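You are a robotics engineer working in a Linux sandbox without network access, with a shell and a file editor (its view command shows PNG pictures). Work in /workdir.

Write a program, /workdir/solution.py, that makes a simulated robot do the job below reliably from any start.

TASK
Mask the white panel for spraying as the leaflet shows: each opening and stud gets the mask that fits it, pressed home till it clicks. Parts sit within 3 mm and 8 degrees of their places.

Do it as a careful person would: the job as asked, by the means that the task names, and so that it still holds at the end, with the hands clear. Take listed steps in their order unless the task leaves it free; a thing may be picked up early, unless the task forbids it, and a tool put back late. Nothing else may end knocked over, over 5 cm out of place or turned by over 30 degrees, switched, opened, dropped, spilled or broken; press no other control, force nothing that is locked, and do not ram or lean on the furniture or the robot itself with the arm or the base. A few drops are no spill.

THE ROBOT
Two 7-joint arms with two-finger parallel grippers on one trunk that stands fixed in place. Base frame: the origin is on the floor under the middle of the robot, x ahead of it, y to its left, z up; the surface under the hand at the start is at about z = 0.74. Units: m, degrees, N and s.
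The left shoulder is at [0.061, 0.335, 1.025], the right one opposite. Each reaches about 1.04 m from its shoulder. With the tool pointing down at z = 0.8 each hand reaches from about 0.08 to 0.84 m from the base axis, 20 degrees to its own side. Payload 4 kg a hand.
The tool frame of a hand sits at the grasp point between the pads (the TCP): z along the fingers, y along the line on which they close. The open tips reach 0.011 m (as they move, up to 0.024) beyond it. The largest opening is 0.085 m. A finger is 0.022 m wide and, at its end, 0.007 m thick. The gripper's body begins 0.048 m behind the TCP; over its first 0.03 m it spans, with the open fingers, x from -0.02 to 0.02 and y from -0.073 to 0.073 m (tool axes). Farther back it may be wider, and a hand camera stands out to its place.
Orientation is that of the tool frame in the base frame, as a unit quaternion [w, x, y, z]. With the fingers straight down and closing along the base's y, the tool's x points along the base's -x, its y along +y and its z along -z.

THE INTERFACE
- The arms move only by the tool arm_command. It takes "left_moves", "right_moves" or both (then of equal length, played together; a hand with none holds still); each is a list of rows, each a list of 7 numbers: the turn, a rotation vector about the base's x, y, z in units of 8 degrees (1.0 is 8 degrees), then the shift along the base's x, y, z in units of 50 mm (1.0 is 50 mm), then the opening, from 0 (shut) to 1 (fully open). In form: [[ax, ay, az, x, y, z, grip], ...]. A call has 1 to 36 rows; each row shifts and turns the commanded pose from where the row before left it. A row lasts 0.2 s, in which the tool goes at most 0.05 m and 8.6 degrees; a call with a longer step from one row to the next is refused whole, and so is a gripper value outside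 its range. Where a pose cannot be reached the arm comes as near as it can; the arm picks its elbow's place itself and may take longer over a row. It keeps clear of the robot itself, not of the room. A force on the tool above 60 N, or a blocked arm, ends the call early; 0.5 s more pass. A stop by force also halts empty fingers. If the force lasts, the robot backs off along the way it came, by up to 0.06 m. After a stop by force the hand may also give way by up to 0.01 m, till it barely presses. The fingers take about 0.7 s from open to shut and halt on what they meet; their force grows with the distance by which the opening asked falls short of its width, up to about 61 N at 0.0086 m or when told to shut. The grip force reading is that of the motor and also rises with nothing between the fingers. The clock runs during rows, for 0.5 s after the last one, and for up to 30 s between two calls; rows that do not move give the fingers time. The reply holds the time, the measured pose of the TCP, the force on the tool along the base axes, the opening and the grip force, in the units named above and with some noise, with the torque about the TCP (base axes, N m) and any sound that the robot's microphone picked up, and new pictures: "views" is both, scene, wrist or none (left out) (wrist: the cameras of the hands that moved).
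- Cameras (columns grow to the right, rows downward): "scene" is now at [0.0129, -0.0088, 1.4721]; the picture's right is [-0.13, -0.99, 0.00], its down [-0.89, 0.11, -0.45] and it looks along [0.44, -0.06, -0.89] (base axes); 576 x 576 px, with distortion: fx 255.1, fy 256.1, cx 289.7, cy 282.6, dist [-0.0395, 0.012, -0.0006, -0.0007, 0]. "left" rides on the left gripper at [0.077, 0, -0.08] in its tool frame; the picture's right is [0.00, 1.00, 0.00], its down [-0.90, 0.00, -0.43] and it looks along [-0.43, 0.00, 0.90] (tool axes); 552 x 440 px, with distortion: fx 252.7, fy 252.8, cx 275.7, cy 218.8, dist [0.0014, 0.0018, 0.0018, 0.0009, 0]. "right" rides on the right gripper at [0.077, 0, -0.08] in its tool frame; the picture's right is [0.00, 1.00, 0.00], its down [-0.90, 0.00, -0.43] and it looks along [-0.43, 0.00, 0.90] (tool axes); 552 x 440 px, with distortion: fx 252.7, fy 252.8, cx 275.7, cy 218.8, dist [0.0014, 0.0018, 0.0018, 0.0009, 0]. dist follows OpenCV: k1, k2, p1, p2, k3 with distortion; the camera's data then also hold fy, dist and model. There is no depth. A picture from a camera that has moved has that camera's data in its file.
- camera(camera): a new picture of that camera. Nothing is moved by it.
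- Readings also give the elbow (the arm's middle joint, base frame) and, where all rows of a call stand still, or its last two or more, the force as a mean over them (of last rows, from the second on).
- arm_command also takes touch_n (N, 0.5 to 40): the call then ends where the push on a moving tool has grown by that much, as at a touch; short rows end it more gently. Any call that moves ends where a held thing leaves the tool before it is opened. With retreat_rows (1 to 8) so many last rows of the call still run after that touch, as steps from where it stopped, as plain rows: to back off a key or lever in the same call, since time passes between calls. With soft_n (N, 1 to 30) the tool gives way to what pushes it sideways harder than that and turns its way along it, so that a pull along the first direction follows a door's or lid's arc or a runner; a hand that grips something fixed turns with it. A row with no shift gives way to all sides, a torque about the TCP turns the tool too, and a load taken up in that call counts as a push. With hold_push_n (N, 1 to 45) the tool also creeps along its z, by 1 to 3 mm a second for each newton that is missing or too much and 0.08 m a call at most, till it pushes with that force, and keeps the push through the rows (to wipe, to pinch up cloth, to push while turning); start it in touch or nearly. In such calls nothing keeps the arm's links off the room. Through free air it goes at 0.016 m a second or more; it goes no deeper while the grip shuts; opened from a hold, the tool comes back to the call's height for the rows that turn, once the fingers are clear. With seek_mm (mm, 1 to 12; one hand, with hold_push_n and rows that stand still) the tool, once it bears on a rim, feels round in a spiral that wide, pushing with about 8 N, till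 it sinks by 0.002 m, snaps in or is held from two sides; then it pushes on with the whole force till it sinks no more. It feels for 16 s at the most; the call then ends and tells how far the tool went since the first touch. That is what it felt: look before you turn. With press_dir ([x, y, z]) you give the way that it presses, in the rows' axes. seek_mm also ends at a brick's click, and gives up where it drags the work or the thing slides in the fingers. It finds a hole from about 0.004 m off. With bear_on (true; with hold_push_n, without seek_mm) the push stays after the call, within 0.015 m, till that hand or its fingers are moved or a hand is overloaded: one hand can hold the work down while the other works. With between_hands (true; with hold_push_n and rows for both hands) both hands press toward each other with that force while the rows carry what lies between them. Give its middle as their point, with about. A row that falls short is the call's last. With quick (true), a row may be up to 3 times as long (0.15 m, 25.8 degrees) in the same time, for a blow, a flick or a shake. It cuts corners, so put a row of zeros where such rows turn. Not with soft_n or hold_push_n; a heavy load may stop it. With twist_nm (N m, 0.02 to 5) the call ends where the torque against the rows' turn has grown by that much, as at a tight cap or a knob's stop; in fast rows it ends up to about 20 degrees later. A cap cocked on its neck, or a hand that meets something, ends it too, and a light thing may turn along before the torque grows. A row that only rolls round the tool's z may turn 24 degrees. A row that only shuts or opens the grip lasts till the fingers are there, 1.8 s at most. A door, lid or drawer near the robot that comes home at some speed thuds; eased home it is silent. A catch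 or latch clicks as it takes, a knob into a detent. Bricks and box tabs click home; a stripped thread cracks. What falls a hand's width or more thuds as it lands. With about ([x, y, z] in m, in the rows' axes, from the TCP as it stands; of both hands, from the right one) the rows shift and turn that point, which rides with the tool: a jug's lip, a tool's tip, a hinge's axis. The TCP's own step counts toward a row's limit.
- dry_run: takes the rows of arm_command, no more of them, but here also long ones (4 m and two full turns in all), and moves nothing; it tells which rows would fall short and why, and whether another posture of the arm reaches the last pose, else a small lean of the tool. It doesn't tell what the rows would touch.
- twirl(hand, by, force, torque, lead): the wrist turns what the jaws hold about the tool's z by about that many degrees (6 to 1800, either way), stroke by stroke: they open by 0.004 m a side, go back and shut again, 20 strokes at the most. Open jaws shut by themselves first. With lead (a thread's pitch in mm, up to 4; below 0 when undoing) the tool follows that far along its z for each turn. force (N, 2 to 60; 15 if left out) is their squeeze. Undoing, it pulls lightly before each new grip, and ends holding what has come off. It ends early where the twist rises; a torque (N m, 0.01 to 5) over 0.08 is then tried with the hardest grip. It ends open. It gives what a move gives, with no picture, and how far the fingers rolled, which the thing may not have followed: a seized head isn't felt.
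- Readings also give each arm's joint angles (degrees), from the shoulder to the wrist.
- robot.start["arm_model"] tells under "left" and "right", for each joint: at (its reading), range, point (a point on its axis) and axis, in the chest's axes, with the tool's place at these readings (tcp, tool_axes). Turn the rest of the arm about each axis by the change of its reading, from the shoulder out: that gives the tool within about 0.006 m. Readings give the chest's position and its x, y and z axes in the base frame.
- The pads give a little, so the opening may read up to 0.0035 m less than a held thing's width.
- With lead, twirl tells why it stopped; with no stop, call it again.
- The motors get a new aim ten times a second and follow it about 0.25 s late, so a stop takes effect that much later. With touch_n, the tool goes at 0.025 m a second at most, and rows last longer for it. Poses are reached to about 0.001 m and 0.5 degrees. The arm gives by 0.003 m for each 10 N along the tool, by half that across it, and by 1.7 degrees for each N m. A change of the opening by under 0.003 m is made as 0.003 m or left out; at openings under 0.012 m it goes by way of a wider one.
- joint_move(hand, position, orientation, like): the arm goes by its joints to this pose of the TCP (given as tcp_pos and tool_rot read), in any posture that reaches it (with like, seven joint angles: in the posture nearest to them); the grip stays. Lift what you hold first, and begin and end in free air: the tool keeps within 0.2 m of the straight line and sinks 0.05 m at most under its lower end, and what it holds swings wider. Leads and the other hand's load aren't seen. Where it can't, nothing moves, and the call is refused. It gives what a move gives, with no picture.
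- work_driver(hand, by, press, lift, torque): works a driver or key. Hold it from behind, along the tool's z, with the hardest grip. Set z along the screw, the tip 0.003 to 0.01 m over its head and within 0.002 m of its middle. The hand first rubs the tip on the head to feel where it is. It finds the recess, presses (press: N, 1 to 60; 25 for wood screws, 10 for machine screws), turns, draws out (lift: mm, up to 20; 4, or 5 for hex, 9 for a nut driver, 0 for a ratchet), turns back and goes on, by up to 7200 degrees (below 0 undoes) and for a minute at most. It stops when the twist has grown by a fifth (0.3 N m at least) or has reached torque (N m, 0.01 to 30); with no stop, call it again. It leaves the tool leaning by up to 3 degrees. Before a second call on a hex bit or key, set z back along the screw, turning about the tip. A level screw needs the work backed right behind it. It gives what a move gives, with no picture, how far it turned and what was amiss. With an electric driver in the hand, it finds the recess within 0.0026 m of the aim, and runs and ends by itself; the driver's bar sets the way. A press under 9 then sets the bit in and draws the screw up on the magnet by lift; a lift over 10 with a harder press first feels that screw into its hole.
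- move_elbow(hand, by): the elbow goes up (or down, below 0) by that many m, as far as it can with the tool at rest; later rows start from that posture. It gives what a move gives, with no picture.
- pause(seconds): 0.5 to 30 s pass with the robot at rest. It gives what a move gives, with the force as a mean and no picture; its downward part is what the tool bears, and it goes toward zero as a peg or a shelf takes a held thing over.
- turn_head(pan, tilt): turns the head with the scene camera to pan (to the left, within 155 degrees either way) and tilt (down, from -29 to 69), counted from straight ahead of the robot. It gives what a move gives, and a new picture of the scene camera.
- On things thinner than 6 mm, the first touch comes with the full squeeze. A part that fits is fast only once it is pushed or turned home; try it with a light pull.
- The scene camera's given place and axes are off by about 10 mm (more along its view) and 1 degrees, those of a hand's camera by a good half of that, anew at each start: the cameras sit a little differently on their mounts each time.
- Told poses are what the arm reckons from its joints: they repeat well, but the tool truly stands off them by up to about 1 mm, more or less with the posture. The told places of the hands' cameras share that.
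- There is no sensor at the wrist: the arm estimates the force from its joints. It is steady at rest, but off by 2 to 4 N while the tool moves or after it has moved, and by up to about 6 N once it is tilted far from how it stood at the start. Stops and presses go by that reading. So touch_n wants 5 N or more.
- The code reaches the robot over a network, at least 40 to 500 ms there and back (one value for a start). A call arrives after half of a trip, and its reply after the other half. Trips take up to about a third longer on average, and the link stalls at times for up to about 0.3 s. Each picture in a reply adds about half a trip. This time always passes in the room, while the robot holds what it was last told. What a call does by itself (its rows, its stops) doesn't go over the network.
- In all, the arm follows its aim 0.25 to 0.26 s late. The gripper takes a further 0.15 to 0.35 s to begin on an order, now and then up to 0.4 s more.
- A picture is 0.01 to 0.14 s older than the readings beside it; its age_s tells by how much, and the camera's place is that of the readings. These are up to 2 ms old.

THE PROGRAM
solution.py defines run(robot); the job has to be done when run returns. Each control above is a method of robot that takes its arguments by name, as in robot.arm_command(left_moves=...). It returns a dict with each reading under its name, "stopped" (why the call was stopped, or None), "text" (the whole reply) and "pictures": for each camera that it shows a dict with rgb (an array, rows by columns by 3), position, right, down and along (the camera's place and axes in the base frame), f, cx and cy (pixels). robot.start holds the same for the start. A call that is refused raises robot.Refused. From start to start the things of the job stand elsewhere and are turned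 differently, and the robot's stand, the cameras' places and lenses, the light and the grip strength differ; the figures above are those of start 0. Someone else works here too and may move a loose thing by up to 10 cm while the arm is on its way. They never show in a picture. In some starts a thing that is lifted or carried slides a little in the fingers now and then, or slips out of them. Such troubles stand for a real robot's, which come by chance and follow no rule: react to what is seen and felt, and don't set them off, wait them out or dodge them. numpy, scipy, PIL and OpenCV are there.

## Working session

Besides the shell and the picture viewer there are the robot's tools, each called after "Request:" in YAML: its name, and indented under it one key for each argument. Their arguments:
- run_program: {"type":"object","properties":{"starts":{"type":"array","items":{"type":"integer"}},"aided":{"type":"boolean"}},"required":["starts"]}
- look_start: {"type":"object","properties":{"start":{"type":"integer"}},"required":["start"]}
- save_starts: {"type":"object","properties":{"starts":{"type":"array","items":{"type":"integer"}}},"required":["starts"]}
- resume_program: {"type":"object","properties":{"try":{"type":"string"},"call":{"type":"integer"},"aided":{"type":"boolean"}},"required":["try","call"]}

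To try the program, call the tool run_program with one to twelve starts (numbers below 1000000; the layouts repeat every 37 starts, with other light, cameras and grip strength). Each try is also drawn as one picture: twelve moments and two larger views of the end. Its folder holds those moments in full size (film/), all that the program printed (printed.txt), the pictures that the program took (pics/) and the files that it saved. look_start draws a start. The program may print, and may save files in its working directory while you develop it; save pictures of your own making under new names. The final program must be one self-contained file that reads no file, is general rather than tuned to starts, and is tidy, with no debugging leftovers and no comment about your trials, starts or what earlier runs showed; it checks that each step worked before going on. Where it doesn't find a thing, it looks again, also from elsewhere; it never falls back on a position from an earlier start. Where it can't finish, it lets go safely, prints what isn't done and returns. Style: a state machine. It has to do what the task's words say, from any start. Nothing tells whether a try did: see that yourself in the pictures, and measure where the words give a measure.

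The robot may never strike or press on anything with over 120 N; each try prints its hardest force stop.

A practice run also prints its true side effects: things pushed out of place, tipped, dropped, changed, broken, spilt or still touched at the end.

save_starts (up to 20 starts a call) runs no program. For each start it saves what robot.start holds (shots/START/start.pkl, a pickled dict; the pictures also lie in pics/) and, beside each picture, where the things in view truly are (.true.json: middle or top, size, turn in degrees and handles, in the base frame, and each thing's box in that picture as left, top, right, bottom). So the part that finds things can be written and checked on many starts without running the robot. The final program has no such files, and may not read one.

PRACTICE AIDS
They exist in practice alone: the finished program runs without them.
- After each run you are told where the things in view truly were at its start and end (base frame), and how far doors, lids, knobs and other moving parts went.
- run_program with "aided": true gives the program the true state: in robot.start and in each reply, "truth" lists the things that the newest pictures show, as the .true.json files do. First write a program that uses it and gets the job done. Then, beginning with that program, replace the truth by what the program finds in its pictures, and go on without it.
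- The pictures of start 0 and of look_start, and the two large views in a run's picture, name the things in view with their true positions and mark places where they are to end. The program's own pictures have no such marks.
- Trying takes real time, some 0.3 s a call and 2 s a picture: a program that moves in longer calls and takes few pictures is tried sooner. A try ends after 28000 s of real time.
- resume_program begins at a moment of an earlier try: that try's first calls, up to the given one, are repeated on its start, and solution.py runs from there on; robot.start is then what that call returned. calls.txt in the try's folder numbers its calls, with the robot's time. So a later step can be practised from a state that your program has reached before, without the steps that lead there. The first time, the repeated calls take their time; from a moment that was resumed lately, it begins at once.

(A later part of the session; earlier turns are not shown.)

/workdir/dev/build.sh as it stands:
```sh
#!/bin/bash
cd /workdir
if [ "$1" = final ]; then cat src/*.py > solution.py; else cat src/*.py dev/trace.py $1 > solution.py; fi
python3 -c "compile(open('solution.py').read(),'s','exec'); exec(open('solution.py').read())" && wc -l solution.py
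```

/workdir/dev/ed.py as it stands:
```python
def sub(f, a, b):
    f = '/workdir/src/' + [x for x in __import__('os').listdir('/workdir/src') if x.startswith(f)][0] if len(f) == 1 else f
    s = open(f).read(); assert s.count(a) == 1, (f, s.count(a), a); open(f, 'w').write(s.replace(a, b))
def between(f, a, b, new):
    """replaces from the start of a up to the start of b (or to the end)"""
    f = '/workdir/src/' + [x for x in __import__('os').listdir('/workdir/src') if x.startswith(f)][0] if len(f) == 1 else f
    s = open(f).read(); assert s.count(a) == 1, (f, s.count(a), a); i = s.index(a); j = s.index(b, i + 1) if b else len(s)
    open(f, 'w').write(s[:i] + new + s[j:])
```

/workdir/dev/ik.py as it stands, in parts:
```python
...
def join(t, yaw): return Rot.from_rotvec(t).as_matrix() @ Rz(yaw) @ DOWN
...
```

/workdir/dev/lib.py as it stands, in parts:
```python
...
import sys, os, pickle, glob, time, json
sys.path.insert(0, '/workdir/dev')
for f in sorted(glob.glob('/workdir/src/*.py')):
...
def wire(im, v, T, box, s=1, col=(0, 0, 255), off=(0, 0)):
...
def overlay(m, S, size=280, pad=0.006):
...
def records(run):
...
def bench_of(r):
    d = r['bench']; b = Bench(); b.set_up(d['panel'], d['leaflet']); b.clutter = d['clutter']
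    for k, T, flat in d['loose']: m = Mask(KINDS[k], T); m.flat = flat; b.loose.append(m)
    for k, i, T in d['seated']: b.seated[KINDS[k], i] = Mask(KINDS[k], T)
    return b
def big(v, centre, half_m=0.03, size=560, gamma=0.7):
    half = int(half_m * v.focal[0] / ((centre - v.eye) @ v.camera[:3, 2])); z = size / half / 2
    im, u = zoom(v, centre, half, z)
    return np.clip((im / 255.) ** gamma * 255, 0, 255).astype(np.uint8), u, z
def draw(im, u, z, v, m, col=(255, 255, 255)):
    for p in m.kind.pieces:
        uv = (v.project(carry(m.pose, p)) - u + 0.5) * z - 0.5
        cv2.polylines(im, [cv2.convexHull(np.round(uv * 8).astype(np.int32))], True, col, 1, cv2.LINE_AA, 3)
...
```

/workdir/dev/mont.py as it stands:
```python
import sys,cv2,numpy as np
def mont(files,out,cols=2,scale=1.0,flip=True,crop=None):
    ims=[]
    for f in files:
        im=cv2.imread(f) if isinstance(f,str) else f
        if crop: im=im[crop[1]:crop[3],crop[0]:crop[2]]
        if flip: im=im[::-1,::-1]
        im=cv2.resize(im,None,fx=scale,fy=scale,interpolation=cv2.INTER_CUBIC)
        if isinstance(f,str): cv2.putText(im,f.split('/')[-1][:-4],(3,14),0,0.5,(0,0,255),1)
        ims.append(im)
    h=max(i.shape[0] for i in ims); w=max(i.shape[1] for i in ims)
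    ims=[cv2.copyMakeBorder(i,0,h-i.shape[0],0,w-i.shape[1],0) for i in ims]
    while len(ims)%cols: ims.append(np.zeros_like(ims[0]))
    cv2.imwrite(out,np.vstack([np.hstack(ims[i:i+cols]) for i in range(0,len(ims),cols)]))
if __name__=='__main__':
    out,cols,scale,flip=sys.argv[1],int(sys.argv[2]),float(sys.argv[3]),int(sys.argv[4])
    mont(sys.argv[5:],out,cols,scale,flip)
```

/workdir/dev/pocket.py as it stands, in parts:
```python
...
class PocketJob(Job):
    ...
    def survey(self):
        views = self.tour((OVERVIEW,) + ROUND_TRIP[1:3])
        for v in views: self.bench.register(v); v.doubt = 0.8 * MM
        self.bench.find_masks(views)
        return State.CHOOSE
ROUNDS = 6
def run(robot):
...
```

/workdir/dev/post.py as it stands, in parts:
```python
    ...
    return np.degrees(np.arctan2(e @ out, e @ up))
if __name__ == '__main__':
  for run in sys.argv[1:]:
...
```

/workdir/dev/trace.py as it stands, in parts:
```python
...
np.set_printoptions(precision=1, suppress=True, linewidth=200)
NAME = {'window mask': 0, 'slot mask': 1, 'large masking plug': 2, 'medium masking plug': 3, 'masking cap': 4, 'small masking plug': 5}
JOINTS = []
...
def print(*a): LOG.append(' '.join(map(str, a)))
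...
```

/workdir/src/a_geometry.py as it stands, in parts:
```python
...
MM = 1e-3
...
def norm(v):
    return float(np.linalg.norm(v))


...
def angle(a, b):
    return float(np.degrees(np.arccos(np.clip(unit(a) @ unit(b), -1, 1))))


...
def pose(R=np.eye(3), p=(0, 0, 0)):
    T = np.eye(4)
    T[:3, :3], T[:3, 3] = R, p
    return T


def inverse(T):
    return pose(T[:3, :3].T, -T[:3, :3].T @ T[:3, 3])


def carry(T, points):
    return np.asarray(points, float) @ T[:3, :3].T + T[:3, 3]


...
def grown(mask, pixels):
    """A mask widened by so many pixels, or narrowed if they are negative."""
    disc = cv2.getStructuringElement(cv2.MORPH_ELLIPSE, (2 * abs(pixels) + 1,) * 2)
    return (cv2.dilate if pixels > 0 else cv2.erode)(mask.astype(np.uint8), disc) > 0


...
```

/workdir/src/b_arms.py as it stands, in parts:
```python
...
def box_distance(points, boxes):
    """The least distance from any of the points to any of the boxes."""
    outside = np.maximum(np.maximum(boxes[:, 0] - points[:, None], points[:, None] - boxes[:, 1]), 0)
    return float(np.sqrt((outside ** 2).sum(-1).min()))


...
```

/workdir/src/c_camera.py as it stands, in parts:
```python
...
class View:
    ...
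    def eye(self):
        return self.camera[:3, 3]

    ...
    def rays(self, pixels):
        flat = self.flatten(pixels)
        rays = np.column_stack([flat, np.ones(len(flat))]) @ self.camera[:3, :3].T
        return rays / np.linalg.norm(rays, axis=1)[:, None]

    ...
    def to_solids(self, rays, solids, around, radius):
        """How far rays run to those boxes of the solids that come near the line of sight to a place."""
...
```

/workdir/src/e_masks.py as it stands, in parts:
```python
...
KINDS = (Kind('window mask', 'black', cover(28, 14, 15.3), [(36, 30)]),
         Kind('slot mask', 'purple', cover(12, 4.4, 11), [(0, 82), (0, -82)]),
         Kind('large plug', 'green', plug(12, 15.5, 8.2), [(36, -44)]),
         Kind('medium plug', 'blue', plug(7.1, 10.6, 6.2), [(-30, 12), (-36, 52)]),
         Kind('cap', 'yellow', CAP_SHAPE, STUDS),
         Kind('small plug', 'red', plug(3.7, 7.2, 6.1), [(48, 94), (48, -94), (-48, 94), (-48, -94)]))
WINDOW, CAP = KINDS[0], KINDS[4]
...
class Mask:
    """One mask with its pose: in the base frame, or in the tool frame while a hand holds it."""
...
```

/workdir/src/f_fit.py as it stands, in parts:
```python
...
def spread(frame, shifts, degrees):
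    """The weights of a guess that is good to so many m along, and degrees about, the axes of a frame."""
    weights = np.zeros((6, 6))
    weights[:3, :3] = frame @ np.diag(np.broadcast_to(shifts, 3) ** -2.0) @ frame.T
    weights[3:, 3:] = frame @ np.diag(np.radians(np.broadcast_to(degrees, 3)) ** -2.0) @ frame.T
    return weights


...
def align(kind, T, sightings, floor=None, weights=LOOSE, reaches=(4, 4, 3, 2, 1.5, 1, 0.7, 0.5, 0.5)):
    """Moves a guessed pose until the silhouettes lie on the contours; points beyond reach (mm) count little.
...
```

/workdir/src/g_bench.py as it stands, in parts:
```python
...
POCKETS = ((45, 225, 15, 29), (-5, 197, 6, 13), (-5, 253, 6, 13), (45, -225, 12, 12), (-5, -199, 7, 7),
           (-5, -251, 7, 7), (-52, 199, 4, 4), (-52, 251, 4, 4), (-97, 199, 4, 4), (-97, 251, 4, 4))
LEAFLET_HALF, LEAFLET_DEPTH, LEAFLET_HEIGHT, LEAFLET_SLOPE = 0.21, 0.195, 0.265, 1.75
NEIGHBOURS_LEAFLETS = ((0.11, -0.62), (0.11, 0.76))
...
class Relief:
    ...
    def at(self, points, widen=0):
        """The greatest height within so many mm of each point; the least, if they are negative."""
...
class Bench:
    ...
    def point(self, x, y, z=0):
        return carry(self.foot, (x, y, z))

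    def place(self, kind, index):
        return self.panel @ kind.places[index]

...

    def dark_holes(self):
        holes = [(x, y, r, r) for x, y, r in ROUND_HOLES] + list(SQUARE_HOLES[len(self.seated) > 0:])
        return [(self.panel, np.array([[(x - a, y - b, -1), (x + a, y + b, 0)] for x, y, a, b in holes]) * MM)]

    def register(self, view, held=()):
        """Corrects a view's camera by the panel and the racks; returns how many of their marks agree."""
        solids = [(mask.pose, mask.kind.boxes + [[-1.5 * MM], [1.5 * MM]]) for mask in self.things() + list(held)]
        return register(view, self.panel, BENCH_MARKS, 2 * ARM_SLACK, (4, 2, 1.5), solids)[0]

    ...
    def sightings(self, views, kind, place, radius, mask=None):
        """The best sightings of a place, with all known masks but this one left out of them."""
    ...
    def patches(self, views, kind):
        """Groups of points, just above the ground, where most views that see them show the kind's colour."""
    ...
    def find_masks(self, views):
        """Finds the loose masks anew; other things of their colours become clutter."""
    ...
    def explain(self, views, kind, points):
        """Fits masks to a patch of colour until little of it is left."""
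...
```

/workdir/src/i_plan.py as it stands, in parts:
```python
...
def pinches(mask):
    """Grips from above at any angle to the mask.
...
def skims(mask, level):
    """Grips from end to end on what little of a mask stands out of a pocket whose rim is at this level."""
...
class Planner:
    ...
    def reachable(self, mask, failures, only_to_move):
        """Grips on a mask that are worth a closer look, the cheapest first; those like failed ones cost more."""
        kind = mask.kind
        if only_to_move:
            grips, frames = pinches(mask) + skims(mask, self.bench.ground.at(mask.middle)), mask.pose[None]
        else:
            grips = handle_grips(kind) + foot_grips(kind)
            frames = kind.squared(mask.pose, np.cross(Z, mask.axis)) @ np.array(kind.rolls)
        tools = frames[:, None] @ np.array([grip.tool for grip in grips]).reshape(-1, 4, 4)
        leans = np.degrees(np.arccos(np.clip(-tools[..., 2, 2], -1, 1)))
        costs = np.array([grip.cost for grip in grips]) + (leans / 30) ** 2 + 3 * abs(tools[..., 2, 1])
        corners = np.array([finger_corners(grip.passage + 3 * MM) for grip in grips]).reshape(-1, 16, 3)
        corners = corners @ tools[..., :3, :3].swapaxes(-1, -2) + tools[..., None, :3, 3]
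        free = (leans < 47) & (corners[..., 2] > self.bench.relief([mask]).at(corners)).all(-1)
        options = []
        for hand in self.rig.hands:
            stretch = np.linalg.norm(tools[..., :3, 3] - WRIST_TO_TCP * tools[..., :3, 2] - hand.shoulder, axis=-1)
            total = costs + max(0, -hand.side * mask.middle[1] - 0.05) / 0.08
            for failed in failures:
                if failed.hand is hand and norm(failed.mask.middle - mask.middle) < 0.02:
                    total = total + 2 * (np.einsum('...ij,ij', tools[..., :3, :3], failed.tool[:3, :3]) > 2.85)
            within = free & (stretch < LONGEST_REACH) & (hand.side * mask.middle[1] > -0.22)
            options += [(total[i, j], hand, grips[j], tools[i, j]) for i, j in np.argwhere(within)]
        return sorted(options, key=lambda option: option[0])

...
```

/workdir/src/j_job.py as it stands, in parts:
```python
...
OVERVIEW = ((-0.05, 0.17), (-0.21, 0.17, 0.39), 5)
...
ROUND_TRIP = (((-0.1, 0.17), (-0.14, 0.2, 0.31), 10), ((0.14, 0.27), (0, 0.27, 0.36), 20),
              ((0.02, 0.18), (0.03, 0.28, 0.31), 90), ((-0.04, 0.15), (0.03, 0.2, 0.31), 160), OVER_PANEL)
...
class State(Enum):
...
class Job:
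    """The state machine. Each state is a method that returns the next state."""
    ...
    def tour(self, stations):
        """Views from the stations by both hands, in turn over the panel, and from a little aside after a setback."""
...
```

```bash
cd /workdir && cat src/f_fit.py; grep -v hollow runs/038_start23/log.txt | head -30
```

```text
# ---------------------------------------------------------------- fitting a mask to its silhouettes

def matte(rgb, mask, coloured):
    """The share of each pixel that a mask covers, by unmixing the colours on both sides of its border."""
    def nearby(region):
        weight = region.astype(np.float32)
        total = cv2.GaussianBlur(weight, (0, 0), 1.2)[..., None]
        return cv2.GaussianBlur(rgb * weight[..., None], (0, 0), 1.2) / (total + 1e-9), total[..., 0] > 0.01

    core, halo = grown(mask, -1), grown(mask, 2)
    (fore, has_fore), (back, has_back) = nearby(core), nearby(~halo)
    contrast = fore - back
    probe = contrast - 0.7 * coloured * contrast.mean(2, keepdims=True)
    share = ((rgb - back) * probe).sum(2) / ((contrast * probe).sum(2) + 1e-6)
    return np.where(halo & ~core & has_fore & has_back, np.clip(share, 0, 1), mask).astype(np.float32)


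def crossings(share, known):
    """Where the share passes one half between known pixels, with the directions in which it falls."""
    fall = -np.stack(np.gradient(cv2.GaussianBlur(share, (0, 0), 1))[::-1], -1)
    points, normals = [np.zeros((0, 2))], [np.zeros((0, 2))]
    for dx, dy in ((1, 0), (0, 1)):
        here, there = np.s_[:share.shape[0] - dy, :share.shape[1] - dx], np.s_[dy:, dx:]
        a, b = share[here], share[there]
        rows, cols = np.nonzero(((a > 0.5) != (b > 0.5)) & known[here] & known[there])
        u = (0.5 - a[rows, cols]) / (b[rows, cols] - a[rows, cols])
        points.append(np.column_stack([cols + u * dx, rows + u * dy]))
        normals.append(fall[rows, cols] + fall[rows + dy, cols + dx])
    normals = np.vstack(normals)
    return np.vstack(points), normals / (np.linalg.norm(normals, axis=1, keepdims=True) + 1e-9)


class Sighting:
    """What one view shows of a kind's colour around a place: its region, its contour, and what is hidden."""

    def __init__(self, view, kind, place, radius, bench, others=()):
        self.view, self.kind, self.ground = view, kind, bench.ground
        ball = view.project(place + radius * np.vstack([view.camera[:3, :2].T, -view.camera[:3, :2].T]))
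        self.corner = np.clip(ball.min(0) - 3, 0, view.size).astype(int)
        x1, y1 = np.clip(ball.max(0) + 4, 0, view.size).astype(int)
        window = np.s_[self.corner[1]:y1, self.corner[0]:x1]
        colour = view.shows(kind.colour)[window]
        self.distance = norm(place - view.eye)
        self.scale = view.focal[0] / max((place - view.eye) @ view.camera[:3, 2], 0.02)
        self.usable = min(colour.shape) > 8 and angle(place - view.eye, view.camera[:3, 2]) < 60
        if not self.usable:
            return
        pixels = np.indices(colour.shape)[::-1].reshape(2, -1).T + self.corner
        rays = view.rays(pixels)
        fixed = view.to_solids(rays, bench.fixtures, place, radius)
        ground = min(self.ground.at(place), place[2])
        hidden = (fixed < self.distance + 3 * MM) & (view.eye[2] + fixed * rays[:, 2] > ground + 3 * MM)
        hidden |= view.to_solids(rays, view.grippers, place, radius) < self.distance + (1 if kind is WINDOW else 0.012)
        if kind is WINDOW:
            hidden |= np.isfinite(view.to_solids(rays, bench.dark_holes(), place, radius))
        hidden = (hidden | ~view.inside(pixels, 1)).reshape(colour.shape)
        for other in KINDS[1:]:
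            if other.colour != kind.colour:
                hidden |= grown(grown(view.shows(other.colour)[window], -1), 1)
        for mask in others:
            hidden |= self.render(mask.pose, mask.kind, colour.shape) > 0.5
        self.known = ~grown(hidden, 1)
        colour = binary_fill_holes(grown(grown(colour, -1), 2) & colour)
        self.share = matte((view.rgb[window] / view.hand.white).astype(np.float32), colour, kind is not WINDOW)
        points, self.normals = crossings(self.share, grown(self.known, -1))
        self.contour = view.flatten(points + self.corner) if len(points) else points

    def in_sight(self, points):
        pixels = self.view.project(points) - self.corner
        return map_coordinates(self.known, [pixels[..., 1], pixels[..., 0]], order=0)

    def above_ground(self, T, piece):
        """A piece's corners, with those that are sunk in a hole brought up to its rim."""
        points = carry(T, piece)
        points[:, 2] = np.maximum(points[:, 2], self.ground.at(points, -3))
        return points

    def render(self, T, kind, shape, slip=0):
        image = np.zeros(np.multiply(shape, 3), np.uint8)
        for piece in kind.pieces:
            uv = (self.view.project(self.above_ground(T, piece)) + slip - self.corner) * 3 + 1
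            cv2.fillConvexPoly(image, cv2.convexHull(np.round(uv * 4).astype(np.int32)), 255, shift=2)
        return cv2.resize(image, shape[::-1], interpolation=cv2.INTER_AREA) / 255

    def compare(self, T, slip):
        """Areas (m²) of the silhouette at T: in sight, lacking the colour, and with the colour just outside it."""
        model = self.render(T, self.kind, self.share.shape, slip)
        band = grown(model > 0.5, max(2, int(round(3 * MM * self.scale)))) & self.known
        miss = (model - self.share)[band]
        return np.array([model[band].sum(), miss[miss > 0].sum(), -miss[miss < 0].sum()]) / self.scale ** 2

    def equations(self, T, slip):
        """The contour's distances (pixels) from the silhouette, and their slopes by shift, turn and slip."""
        camera, q = self.view.camera, self.contour - slip / self.view.focal
        best, i = np.full(len(q), np.inf), np.arange(len(q))
        normals, touch = np.zeros((len(q), 2)), np.zeros((len(q), 3))
        for piece in self.kind.pieces:
            points = carry(inverse(camera), self.above_ground(T, piece))
            flat = points[:, :2] / points[:, 2:]
            a = cv2.convexHull(flat.astype(np.float32), returnPoints=False)[:, 0]
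            b = np.roll(a, -1)
            edge = flat[b] - flat[a]
            length = np.hypot(*edge.T) + 1e-12
            n = edge[:, ::-1] * (1, -1) / length[:, None]
            outside = q @ n.T - (flat[a] * n).sum(1)
            k = outside.argmax(1)
            nearer = outside[i, k] < best
            u = np.clip(((q - flat[a[k]]) * edge[k]).sum(1) / length[k] ** 2, 0, 1)[:, None]
            best[nearer], normals[nearer] = outside[i, k][nearer], n[k][nearer]
            touch[nearer] = ((1 - u) * points[a[k]] + u * points[b[k]])[nearer]
        focal = self.view.focal[0]
        pull = np.column_stack([normals, -(normals * q).sum(1)]) * focal / touch[:, 2:] @ camera[:3, :3].T
        lever = carry(camera, touch) - carry(T, self.kind.middle)
        agree = (normals * self.normals).sum(1) > 0.2
        return best[agree] * focal, np.hstack([pull, np.cross(lever, pull), normals])[agree]


def spread(frame, shifts, degrees):
    """The weights of a guess that is good to so many m along, and degrees about, the axes of a frame."""
    weights = np.zeros((6, 6))
    weights[:3, :3] = frame @ np.diag(np.broadcast_to(shifts, 3) ** -2.0) @ frame.T
    weights[3:, 3:] = frame @ np.diag(np.radians(np.broadcast_to(degrees, 3)) ** -2.0) @ frame.T
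    return weights


LOOSE = spread(np.eye(3), 15 * MM, 40)
LYING_FLAT = spread(np.eye(3), 15 * MM, (0.1, 0.1, 40))


def resting(kind, T, floor):
    """How far the mask floats over the floor, and how that changes by shift and turn."""
    points = carry(T, kind.outline)
    gaps = points[:, 2] - floor(points)
    share = np.exp((gaps.min() - gaps) / (0.4 * MM))
    lever = share @ points / share.sum() - carry(T, kind.middle)
    return gaps.min(), np.concatenate([Z, np.cross(lever, Z)])


def align(kind, T, sightings, floor=None, weights=LOOSE, reaches=(4, 4, 3, 2, 1.5, 1, 0.7, 0.5, 0.5)):
    """Moves a guessed pose until the silhouettes lie on the contours; points beyond reach (mm) count little.

    Each picture may slip as far as its camera's place is in doubt. The score is 1 for an exact match.
    """
    guess, slips = Mask(kind, T), np.zeros((len(sightings), 2))
    for reach in reaches:
        middle = carry(T, kind.middle)
        H, g = np.zeros((6 + slips.size,) * 2), np.zeros(6 + slips.size)
        H[:6, :6] = weights
        g[:6] = -weights @ np.concatenate([middle - guess.middle, rotvec(T[:3, :3] @ guess.pose[:3, :3].T)])
        if floor:
            height, slope = resting(kind, T, floor)
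            w = 1 / ((0.2 * MM) ** 2 + (0.1 * height) ** 2)
            H[:6, :6] += w * np.outer(slope, slope)
            g[:6] -= w * height * slope
        for i, sighting in enumerate(sightings):
            r, J = sighting.equations(T, slips[i])
            w = 0.3 / (1 + (r / max(0.7, reach * MM * sighting.scale)) ** 2) ** 2
            own, firmness = [6 + 2 * i, 7 + 2 * i], (sighting.view.doubt * sighting.scale) ** -2
            unknowns = list(range(6)) + own
            H[np.ix_(unknowns, unknowns)] += J.T @ (J * w[:, None])
            g[unknowns] += J.T @ (w * r)
            H[own, own] += firmness
            g[own] -= firmness * slips[i]
        step = np.linalg.solve(H, g)
        R = spin(step[3:6]) @ T[:3, :3]
        T, slips = pose(R, middle + step[:3] - R @ kind.middle), slips + step[6:].reshape(-1, 2)
    seen, lacking, beside = sum((s.compare(T, slip) for s, slip in zip(sightings, slips)), np.zeros(3))
    strain = sum((norm(slip) / s.scale / (s.view.doubt + MM)) ** 2 for s, slip in zip(sightings, slips))
    if seen < 40 * MM ** 2:
        return Mask(kind, T, 0)
    afloat = min(0.1, abs(resting(kind, T, floor)[0]) / 0.05) if floor else 0
    return Mask(kind, T, 1 - (lacking + beside) / seen - 0.02 * strain / len(sightings) - afloat)


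def attitudes(kind):
    """Orientations from which any of the mask's can be reached by aligning, each with a bonus if it is a usual one."""
    rolls, yaws = ((0,), (0,)) if kind.round else ((90, 0), range(0, 180, 20))
    upright = [(0.1 * (tilt == 0), turn(Z, yaw) @ turn(Y, tilt)) for tilt in (0, 180) for yaw in yaws]
    return upright + [(0.1 * (tilt == 95 and roll == rolls[0]), turn(Z, yaw) @ turn(Y, tilt) @ turn(Z, roll))
                      for tilt in (45, 95, 135) for roll in rolls for yaw in range(0, 360, 20)]


def search(kind, place, floor, sightings):
    """The best fitting mask near a place, in whatever attitude."""
    cell, half, ground = 2 * MM, 2 * kind.radius, place[2] - 7 * MM
    ticks, corner = np.arange(0, 2 * half, cell), np.array([place[0] - half, place[1] - half, ground - half / 2])
    voxels = corner + np.stack(np.meshgrid(ticks, ticks, ticks, indexing='ij'), -1)
    votes = np.zeros(voxels.shape[:3] + (2,))
    for sighting in sightings:
        uv = (sighting.view.project(voxels) - sighting.corner).astype(np.float32).reshape(len(ticks), -1, 2)
        layers = np.dstack([sighting.share * sighting.known, sighting.known]).astype(np.float32)
        votes += cv2.remap(layers, uv, None, cv2.INTER_LINEAR).reshape(votes.shape)
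    height = voxels[..., 2] - ground
    hull = ((votes[..., 0] + 0.25) / (votes[..., 1] + 0.5)) ** 2 * (height > -11 * MM)
    near = np.linalg.norm(voxels[..., :2] - place[:2], axis=-1) < 0.8 * kind.radius
    near &= (np.indices(hull.shape).sum(0) % 2 == 0) & (height > 3 * MM) & (height < 25 * MM)
    middles = voxels[near][np.argsort(-hull[near])[:300]]
    body = 0.9 * (kind.outline[::(len(kind.outline) // 50) | 1] - kind.middle)
    seeds = []
    for bonus, R in attitudes(kind):
        index = np.round((middles[:, None] + body @ R.T - corner) / cell).astype(int).clip(0, len(ticks) - 1)
        filled = hull[index[..., 0], index[..., 1], index[..., 2]].mean(1)
        seeds.append((filled.max() + bonus, R, middles[filled.argmax()]))
    seeds.sort(key=lambda seed: -seed[0])

    def tried(R, middle, flat, **options):
        R = kind.laid_flat(R) if flat else R
        T = pose(R, middle - R @ kind.middle)
        T = shifted(T, -Z * np.clip(resting(kind, T, floor)[0], -8 * MM, 8 * MM))
        mask = align(kind, T, sightings, floor, LYING_FLAT if flat else LOOSE, **options)
        mask.flat = flat
        return mask

    def best_of(masks):
        return max(masks, key=lambda mask: mask.score + 0.02 * mask.flat)

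    fits = []
    for _, R, middle in seeds[:30]:
        fits.append(tried(R, middle, False, reaches=(4, 4, 3, 2, 1.5)))
        if len(fits) >= 6 and not 0.55 < best_of(fits).score < 0.86:
            break
    best = best_of(fits)
    twists = [np.eye(3), turn(X, 180)] + [turn(axis, 90) for axis in (X, Y, -X, -Y, Z) if not kind.round]
    return best_of([tried(best.pose[:3, :3] @ twist, best.middle, flat) for twist in twists for flat in (False, True)])


def roughness(view, cap):
    """How much the shade of a cap's top face departs from an even slope; a bore there makes it high."""
    spots = level_grid(np.arange(-1, 1.01, 0.125), np.arange(-1, 1.01, 0.125), 1).reshape(-1, 3)
    spots = spots[np.hypot(spots[:, 0], spots[:, 1]) <= 1]
    facing = CAP.squared(cap.pose, np.cross(cap.axis, view.eye - cap.middle))
    image = cv2.GaussianBlur(view.rgb[..., :2].mean(2).astype(np.float32), (0, 0), 0.5)
    shade = np.log(view.sample(image, carry(facing, spots * (3.5 * MM, 4.2 * MM, CAP.top))[None])[0] + 8)
    return float((shade - spots @ np.linalg.lstsq(spots, shade, rcond=None)[0]).std())


def hollowness(cap, sightings):
    """Above 0 if the views show a cap's bore at its foot and its taper at its top, below 0 for the reverse."""
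    turned = Mask(CAP, cap.pose)
    turned.turn_over()
    evidence = 0
    for sighting in sightings:
        weight, facing = min(1, sighting.scale * MM / 1.4) ** 4, cap.axis @ unit(sighting.view.eye - cap.middle)
        ways = [align(CAP, way.pose, [sighting], None, spread(np.eye(3), 3 * MM, (0.1, 0.1, 3)), (2, 1, 0.5, 0.5))
                for way in (cap, turned)]
        if sighting.in_sight(carry(cap.pose, CAP.outline)).mean() > 0.9:
            evidence += weight * np.clip((ways[0].score - ways[1].score) / 0.01, -1, 1)
        near = ways[int(facing < 0)]
        if abs(facing) > 0.35 and sighting.in_sight(carry(near.pose, CAP.outline[-12:])).mean() > 0.7:
            evidence -= weight * np.sign(facing) * np.clip((roughness(sighting.view, near) - 0.052) / 0.02, -1, 1.5)
    return evidence
[0 0s] LOCATE 
    found b0.93 p0.89 p0.89 g0.94 b0.89 b0.86 y0.88 y0.89 y0.88 r0.85 r0.80 r0.81 r0.85 panel [624.6  -0.1]
ROUND 1 [ 50 215  10] [-0.2  1.  -0. ]
   sink 0.0026000000000000003 move True
[19 20s] PICK red [ 50 215  10] tilt 92 left cost 2.0 lean 0 pitch 92 w 24 gap 4.0 MOVE 
    reg 140 [-1.4 -0.7 -0.2 -3.  -2.2 -1.4]
pick: the small plug is not where it was
[21 35s] RECOVER 
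    fit 0.92 d [-0.4 -0.2  0.7] 3.3deg terr [-0.3 -1.1  1. ] 5
    fit 0.93 d [ 0.1  0.1 -0. ] 0.0deg terr [ 0.2 -0.7 -0. ] 0
    fit 0.73 d [-2.2 -3.6  1. ] 27.3deg terr [-2.1 -4.4  1.1] 154
    fit 0.75 d [-1.7 -3.5 -0. ] 0.0deg terr [-1.6 -4.3 -0. ] 180
    fit 0.77 d [ 1.6 -0.3 -3.8] 24.8deg terr [ 1.7 -1.2 -1.1] 113
    fit 0.82 d [ 1.9 -1.  -0. ] 0.0deg terr [ 1.9 -1.9 -2.6] 121
    fit 0.53 d [1.4 0.7 7.6] 6.2deg terr [ 1.5 -0.1 15.9] 96
    fit 0.65 d [-4.8 -3.3  0. ] 10.4deg terr [-4.7 -4.1  6.3] 129
    fit 0.83 d [-0.5 -1.  -2.7] 20.9deg terr [-0.4 -1.9 -0.3] 112
    fit 0.86 d [-0.6 -1.2 -0. ] 1.1deg terr [-0.5 -2.  -2.6] 120
    fit 0.48 d [ 1.1 -0.5  7.6] 6.8deg terr [ 1.1 -1.3 15.9] 97
    fit 0.63 d [-0.3  3.5  0. ] 0.1deg terr [-0.2  2.7  6.3] 129
    fit 0.55 d [  2.  -11.9   4. ] 71.1deg terr [  2.1 -12.7   4.7] 72
    fit 0.43 d [-14.2   0.8   0. ] 0.0deg terr [-14.1  -0.    0. ] 0
    fit 0.89 d [ 0.  -0.1  0.2] 1.7deg terr [0.  0.5 0.7] -7
    fit 0.89 d [-0.2  0.1 -0. ] 0.6deg terr [-0.2  0.6 -0.7] 0
    fit 0.81 d [ 0.7  0.3 -0.7] 5.0deg terr [0.7 0.8 0. ] -3
    fit 0.80 d [ 0.3  0.3 -0. ] 1.6deg terr [ 0.3  0.8 -0.7] 0
    fit 0.75 d [5.3 2.  0.5] 18.9deg terr [5.3 2.5 8.1] 66
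    fit 0.67 d [1.3 0.4 0. ] 0.0deg terr [1.3 0.9 7. ] 84
    fit 0.75 d [ 0.2 -0.   2.5] 13.3deg terr [0.2 0.5 2.4] -17
    fit 0.74 d [-0.9 -0.3 -0. ] 0.0deg terr [-0.9  0.2 -0.7] 0
```

```bash
cd /workdir && cat > /tmp/a.py <<'E'
import sys; sys.path.insert(0,'dev')
from lib import *
ims=[]
for run in ('038_start23','038_start60'):
  R=records(run)
  for r in R:
    if r['state']=='pick' and len(ims)<(4 if run.endswith('23') else 8):
        b=bench_of(r); m=Mask(KINDS[r['mask'][0]],r['mask'][1]); v=r['views'][0]
        own=min(b.loose,key=lambda o:norm(o.middle-m.middle))
        S=b.sightings([v],m.kind,m.middle,m.kind.radius+12*MM,own)
        print(run,r['call'],len(S),[ (o['centre'],o['tilt']) for o in r['truth'] if norm(np.array(o['centre'])-m.middle)<0.02])
        im,u,z=big(v,m.middle,0.035,450); draw(im,u,z,v,m)
        for x,y,hx,hy in POCKETS[:1]: wire(im,v,b.foot,np.array([(x-hx,y-hy,3),(x+hx,y+hy,14)])*MM,z,off=u)
        ims.append(im)
        if S: ims+=[cv2.resize(i,(450,450)) for i in overlay(m,S,450,0.017)]
mont(ims[:8],'/tmp/m.png',4,1,flip=False)
E
python3 /tmp/a.py
```

```text
038_start23 19 0 [([0.675, 0.216, 0.75], 92)]
038_start23 32 1 [([0.676, 0.215, 0.75], 92)]
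038_start23 50 1 [([0.677, 0.214, 0.75], 92)]
038_start60 19 0 [([0.675, 0.216, 0.75], 92)]
038_start60 32 1 [([0.676, 0.216, 0.75], 92)]
```

View /tmp/m.png

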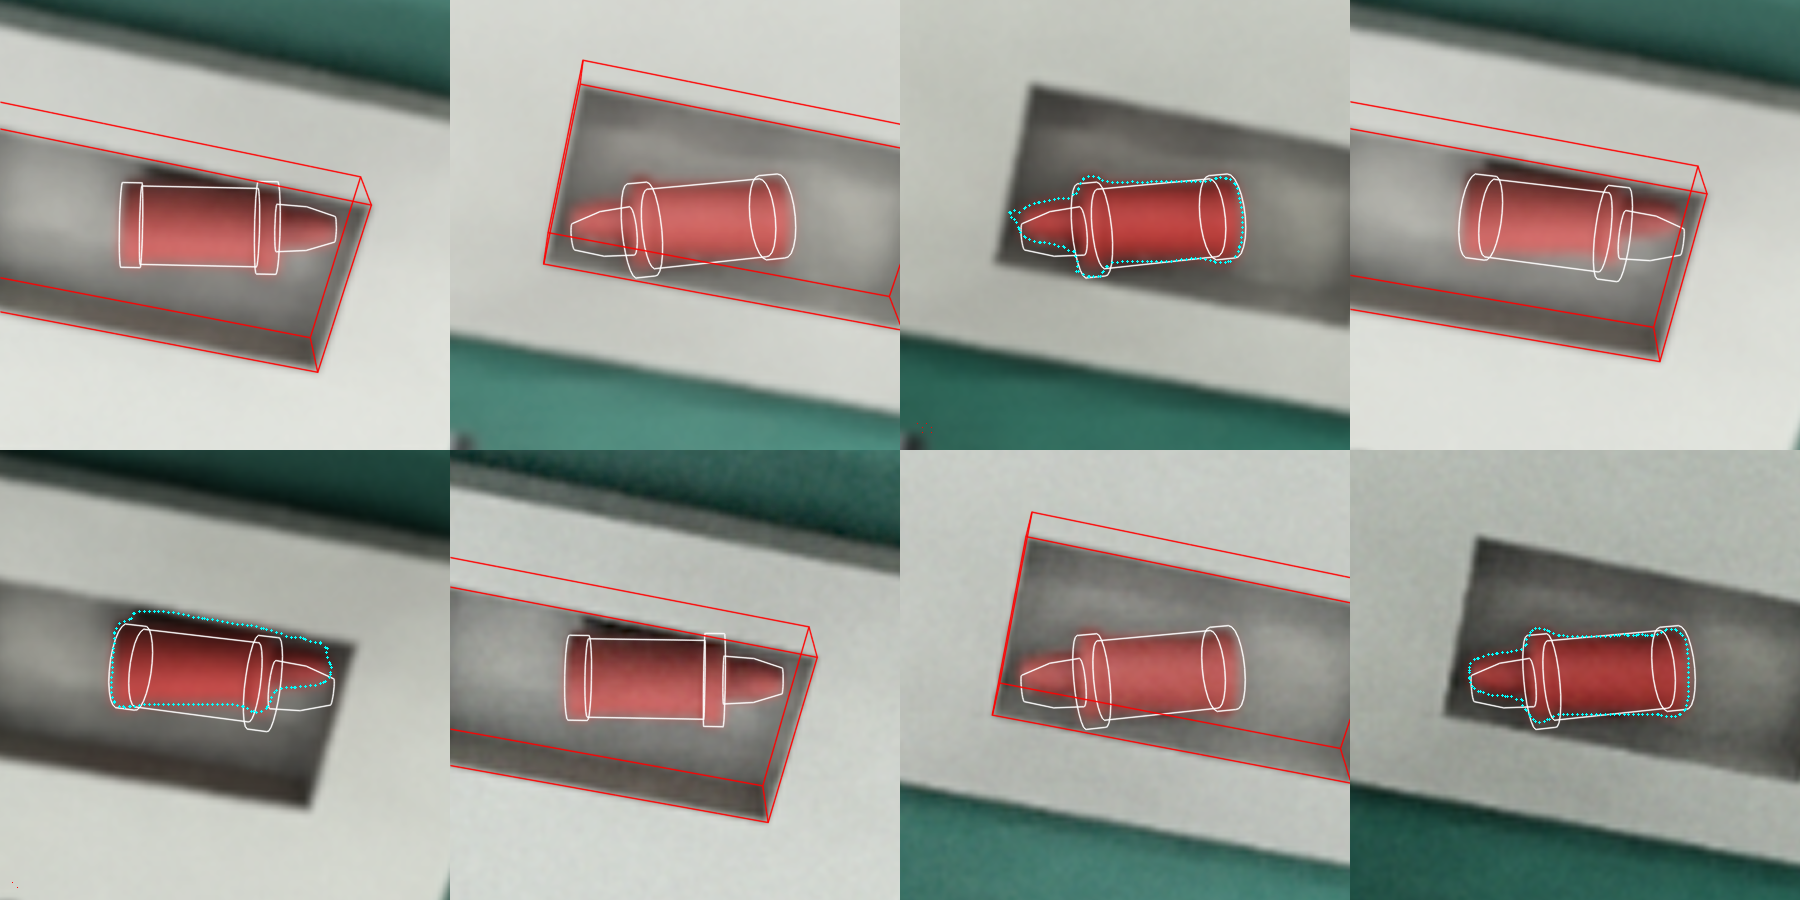

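```bash
cd /workdir && cat > dev/pockfit.py <<'E'
import sys; sys.path.insert(0,'/workdir/dev')
from lib import *
from multiprocessing import Pool
NAME = {'window mask': 0, 'slot mask': 1, 'large masking plug': 2, 'medium masking plug': 3, 'masking cap': 4, 'small masking plug': 5}
def one(run):
    out=[]; R=records(run)
    allt=[o for r in R for o in r['truth']]
    ref=next(r for r in R if r['bench'] and r['state']=='pick')
    for r in R:
        b=bench_of(r if r['state']=='pick' else ref); c=b.point(0.045,0.225,0.01)
        def err(m):
            ts=[o for o in r['truth']+allt if NAME.get(o['name'])==KINDS.index(m.kind) and norm(m.middle-o['centre'])<0.012]
            return '%s %s s%.2f flat%d err %s %.0f'%(m.kind.colour,(carry(inverse(b.foot),m.middle)/MM).round(),m.score,m.flat,((m.middle-ts[0]['centre'])/MM).round(1),angle(m.axis,Z)-ts[0]['tilt']) if ts else '%s no truth'%m.kind.colour
        if r['state'] in ('locate','survey'):
            b.loose=[]; b.seated={}
            for kind in KINDS:
                for pts in b.patches(r['views'],kind):
                    if norm(pts.mean(0)-c)<0.04: b.explain(r['views'],kind,pts)
            for m in b.loose: out.append('%s %d %s %s'%(run,r['call'],r['state'],err(m)))
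        elif r['state']=='pick':
            m=Mask(KINDS[r['mask'][0]],r['mask'][1])
            if norm(m.middle-c)<0.04:
                own=min(b.loose,key=lambda o:norm(o.middle-m.middle))
                S=b.sightings(r['views'][:1],m.kind,m.middle,m.kind.radius+12*MM,own); t=0.1 if r['mask'][2] else 3
                s=S and align(m.kind,m.pose,S,b.floor,spread(np.eye(3),4*MM,(t,t,15)))
                out.append('%s %d close %s'%(run,r['call'],err(s) if s else 'NONE'))
    return out
if __name__=='__main__':
    for o in Pool(6).map(one,sys.argv[1:]): print('\n'.join(o))
E
echo BEFORE; python3 dev/pockfit.py 038_start23 036_start45 036_start52 036_start56 025_start8 025_start15
python3 - <<'E'
import sys; sys.path.insert(0,'/workdir/dev')
from ed import *
sub('f', "        self.view, self.kind, self.ground = view, kind, bench.ground\n", """        sunken = kind is not WINDOW and bench.in_trough(place)
        self.view, self.kind, self.ground = view, kind, bench.support if sunken else bench.ground
""")
sub('f', """        ground = min(self.ground.at(place), place[2])
        hidden = (fixed < self.distance + 3 * MM) & (view.eye[2] + fixed * rays[:, 2] > ground + 3 * MM)
""", """        hidden = fixed < self.distance + 3 * MM
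        hidden &= view.eye[2] + fixed * rays[:, 2] > bench.ground.at(place) + 3 * MM
        if sunken:
            behind_rim = view.to_solids(rays, [(bench.foot, TROUGH[None])], place, radius)
            hidden |= np.isfinite(behind_rim) & (behind_rim > fixed + MM)
""")
sub('g', "LEAFLET_HALF, LEAFLET_DEPTH", "# The rack's pocket for the window mask, which is wide enough for a small mask to lie in.\nTROUGH = np.array([(30, 196, 3), (60, 254, 14)]) * MM\nLEAFLET_HALF, LEAFLET_DEPTH")
sub('g', "    def dark_holes(self):\n", """    def in_trough(self, place):
        return box_distance(carry(inverse(self.foot), [place]), TROUGH[None]) < 9 * MM

    def dark_holes(self):
""")
sub('i', "            grips, frames = pinches(mask) + skims(mask, self.bench.ground.at(mask.middle)), mask.pose[None]", "            grips, frames = pinches(mask) + skims(mask, self.bench.ground.at(mask.middle)), mask.pose[None]")
E
echo AFTER; python3 dev/pockfit.py 038_start23 038_start60 036_start45 036_start52 036_start56 025_start8 025_start15
```

```text
BEFORE
038_start23 0 locate red [ 50. 215.  10.] s0.80 flat1 err [-0.3 -0.6 -1.2] -0
038_start23 19 close NONE
038_start23 32 close red [ 48. 214.  13.] s0.88 flat0 err [-3.  -0.6  2.1] 11
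038_start23 50 close red [ 53. 215.  14.] s0.81 flat0 err [0.8 1.  2.5] 13
036_start45 0 locate red [ 45. 204.  13.] s0.82 flat0 err [ 1.  -0.3 -0.2] -3
036_start45 413 close red [ 45. 204.  13.] s0.87 flat0 err [ 1.6 -0.5 -0.4] -2

036_start56 0 locate black [ 45. 225.  22.] s0.98 flat1 err [ 0.3 -0.5 -1.4] 0
036_start56 19 close black [ 45. 225.  22.] s0.99 flat0 err [ 0.3 -0.4 -1.4] 0
025_start8 0 locate red [ 45. 204.  13.] s0.84 flat0 err [ 0.3  0.2 -0.8] -1
025_start8 364 close red [ 45. 204.  13.] s0.88 flat0 err [ 0.4 -0.2 -0.8] -1

AFTER
038_start23 0 locate red [ 50. 215.  10.] s0.83 flat1 err [ 0.1 -1.1 -1.2] -0
038_start23 19 close red [ 50. 215.  10.] s0.84 flat0 err [-0.1 -0.8 -1.2] -0
038_start23 32 close red [ 49. 215.  13.] s0.89 flat0 err [-2.2 -0.5  2.1] 11
038_start23 50 close red [ 53. 215.  13.] s0.86 flat0 err [0.2 0.5 2.4] 13
038_start60 0 locate red [ 50. 215.  10.] s0.84 flat1 err [ 1.4 -0.9 -0.9] -0
038_start60 19 close red [ 50. 215.  10.] s0.85 flat0 err [ 1.1 -0.7 -0.9] -0
038_start60 32 close red [ 49. 215.  13.] s0.91 flat0 err [-0.7 -1.3  2.1] 10
038_start60 51 close red [ 52. 215.  12.] s0.87 flat0 err [3.  0.1 1.7] 7
038_start60 70 close red [ 51. 213.  13.] s0.85 flat0 err [ 1.6 -2.4  2.7] 11
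038_start60 72 close red [ 49. 213.  13.] s0.90 flat0 err [-0.7 -1.8  2.5] 11
038_start60 91 close red [ 52. 214.  13.] s0.87 flat0 err [ 2.3 -0.9  2.3] 11
036_start45 0 locate red [ 45. 204.  13.] s0.84 flat0 err [ 1.1 -0.2 -0.7] -1
036_start45 413 close red [ 41. 205.  13.] s0.80 flat0 err [-2.4  0.5 -0.3] -3

036_start56 0 locate black [ 45. 225.  22.] s0.98 flat1 err [ 0.3 -0.5 -1.4] 0
036_start56 19 close black [ 45. 225.  22.] s0.99 flat0 err [ 0.3 -0.4 -1.4] 0
025_start8 0 locate red [ 45. 204.  13.] s0.85 flat0 err [ 0.2  0.1 -0.8] -0
025_start8 364 close red [ 44. 204.  13.] s0.88 flat0 err [-0.9  0.6 -0.8] -0
```

```bash
cd /workdir && cat > /tmp/a.py <<'E'
import sys; sys.path.insert(0,'dev')
from lib import *
ims=[]
for run,call in (('036_start45',413),('025_start8',364),('038_start23',19),('038_start60',19)):
  for r in records(run):
    if r['state']=='pick' and r['call']==call:
        b=bench_of(r); m=Mask(KINDS[r['mask'][0]],r['mask'][1]); v=r['views'][0]
        own=min(b.loose,key=lambda o:norm(o.middle-m.middle))
        S=b.sightings([v],m.kind,m.middle,m.kind.radius+12*MM,own); t=0.1 if r['mask'][2] else 3
        s=align(m.kind,m.pose,S,b.floor,spread(np.eye(3),4*MM,(t,t,15)))
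        im,u,z=big(v,m.middle,0.035,450); draw(im,u,z,v,m); ims.append(im)
        ims+=[cv2.resize(i,(450,450)) for i in overlay(s,S,450,0.017)]
mont(ims[:8],'/tmp/m.png',4,1,flip=False)
E
python3 /tmp/a.py
```

```text
(no output)
```

View /tmp/m.png

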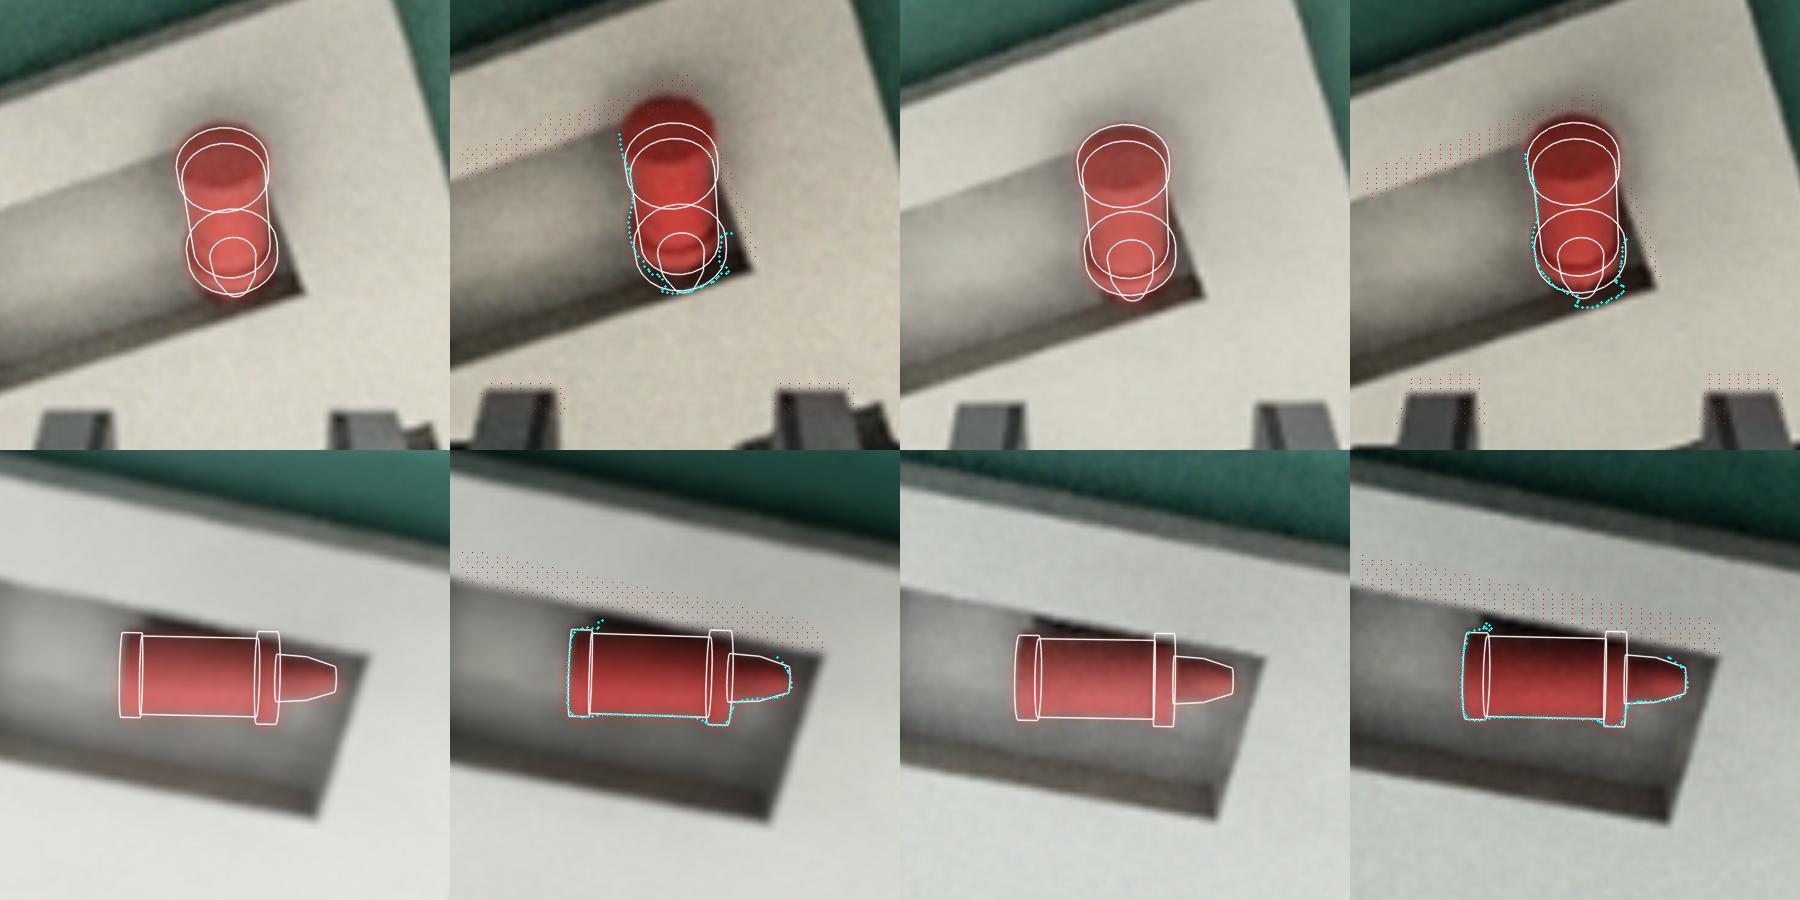

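```bash
cd /workdir && python3 - <<'E'
import sys; sys.path.insert(0,'/workdir/dev')
from ed import *
sub('f', """        if sunken:
            behind_rim = view.to_solids(rays, [(bench.foot, TROUGH[None])], place, radius)
            hidden |= np.isfinite(behind_rim) & (behind_rim > fixed + MM)
""", "")
sub('f', """        for other in KINDS[1:]:
""", """        if sunken:
            beyond = view.to_solids(rays, [(bench.foot, TROUGH[None])], place, radius)
            rim = (np.isfinite(beyond) & (beyond > fixed + MM)).reshape(colour.shape)
            hidden |= rim & ~grown(grown(colour & rim, -1), 5)
        for other in KINDS[1:]:
""")
sub('/workdir/dev/pocket.py', """        views = self.tour((OVERVIEW,) + ROUND_TRIP[1:3])
        for v in views: self.bench.register(v); v.doubt = 0.8 * MM
        self.bench.find_masks(views)
        return State.CHOOSE
""", """        return Job.survey(self)
""")
E
python3 dev/pockfit.py 038_start23 038_start60 036_start45 025_start8 | grep -v "close.* 1[23]\.\] .*err.* [0-9]*$" ; python3 dev/pockfit.py 036_start45 025_start8;  dev/build.sh dev/pocket.py
```

```text
038_start23 0 locate red [ 50. 215.  10.] s0.83 flat1 err [ 0.1 -1.1 -1.2] -0
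038_start23 19 close red [ 50. 215.  10.] s0.84 flat0 err [-0.1 -0.8 -1.2] -0
038_start60 0 locate red [ 50. 215.  10.] s0.84 flat1 err [ 1.4 -0.9 -0.9] -0
038_start60 19 close red [ 50. 215.  10.] s0.85 flat0 err [ 1.1 -0.7 -0.9] -0
036_start45 0 locate red [ 45. 204.  13.] s0.84 flat0 err [ 1.1 -0.2 -0.7] -1
036_start45 413 close red [ 41. 205.  13.] s0.80 flat0 err [-2.4  0.5 -0.3] -3
025_start8 0 locate red [ 45. 204.  13.] s0.85 flat0 err [ 0.2  0.1 -0.8] -0
025_start8 364 close red [ 44. 204.  13.] s0.88 flat0 err [-0.9  0.6 -0.8] -0
036_start45 0 locate red [ 45. 204.  13.] s0.84 flat0 err [ 1.1 -0.2 -0.7] -1
036_start45 413 close red [ 41. 205.  13.] s0.80 flat0 err [-2.4  0.5 -0.3] -3
025_start8 0 locate red [ 45. 204.  13.] s0.85 flat0 err [ 0.2  0.1 -0.8] -0
025_start8 364 close red [ 44. 204.  13.] s0.88 flat0 err [-0.9  0.6 -0.8] -0
2366 solution.py
```

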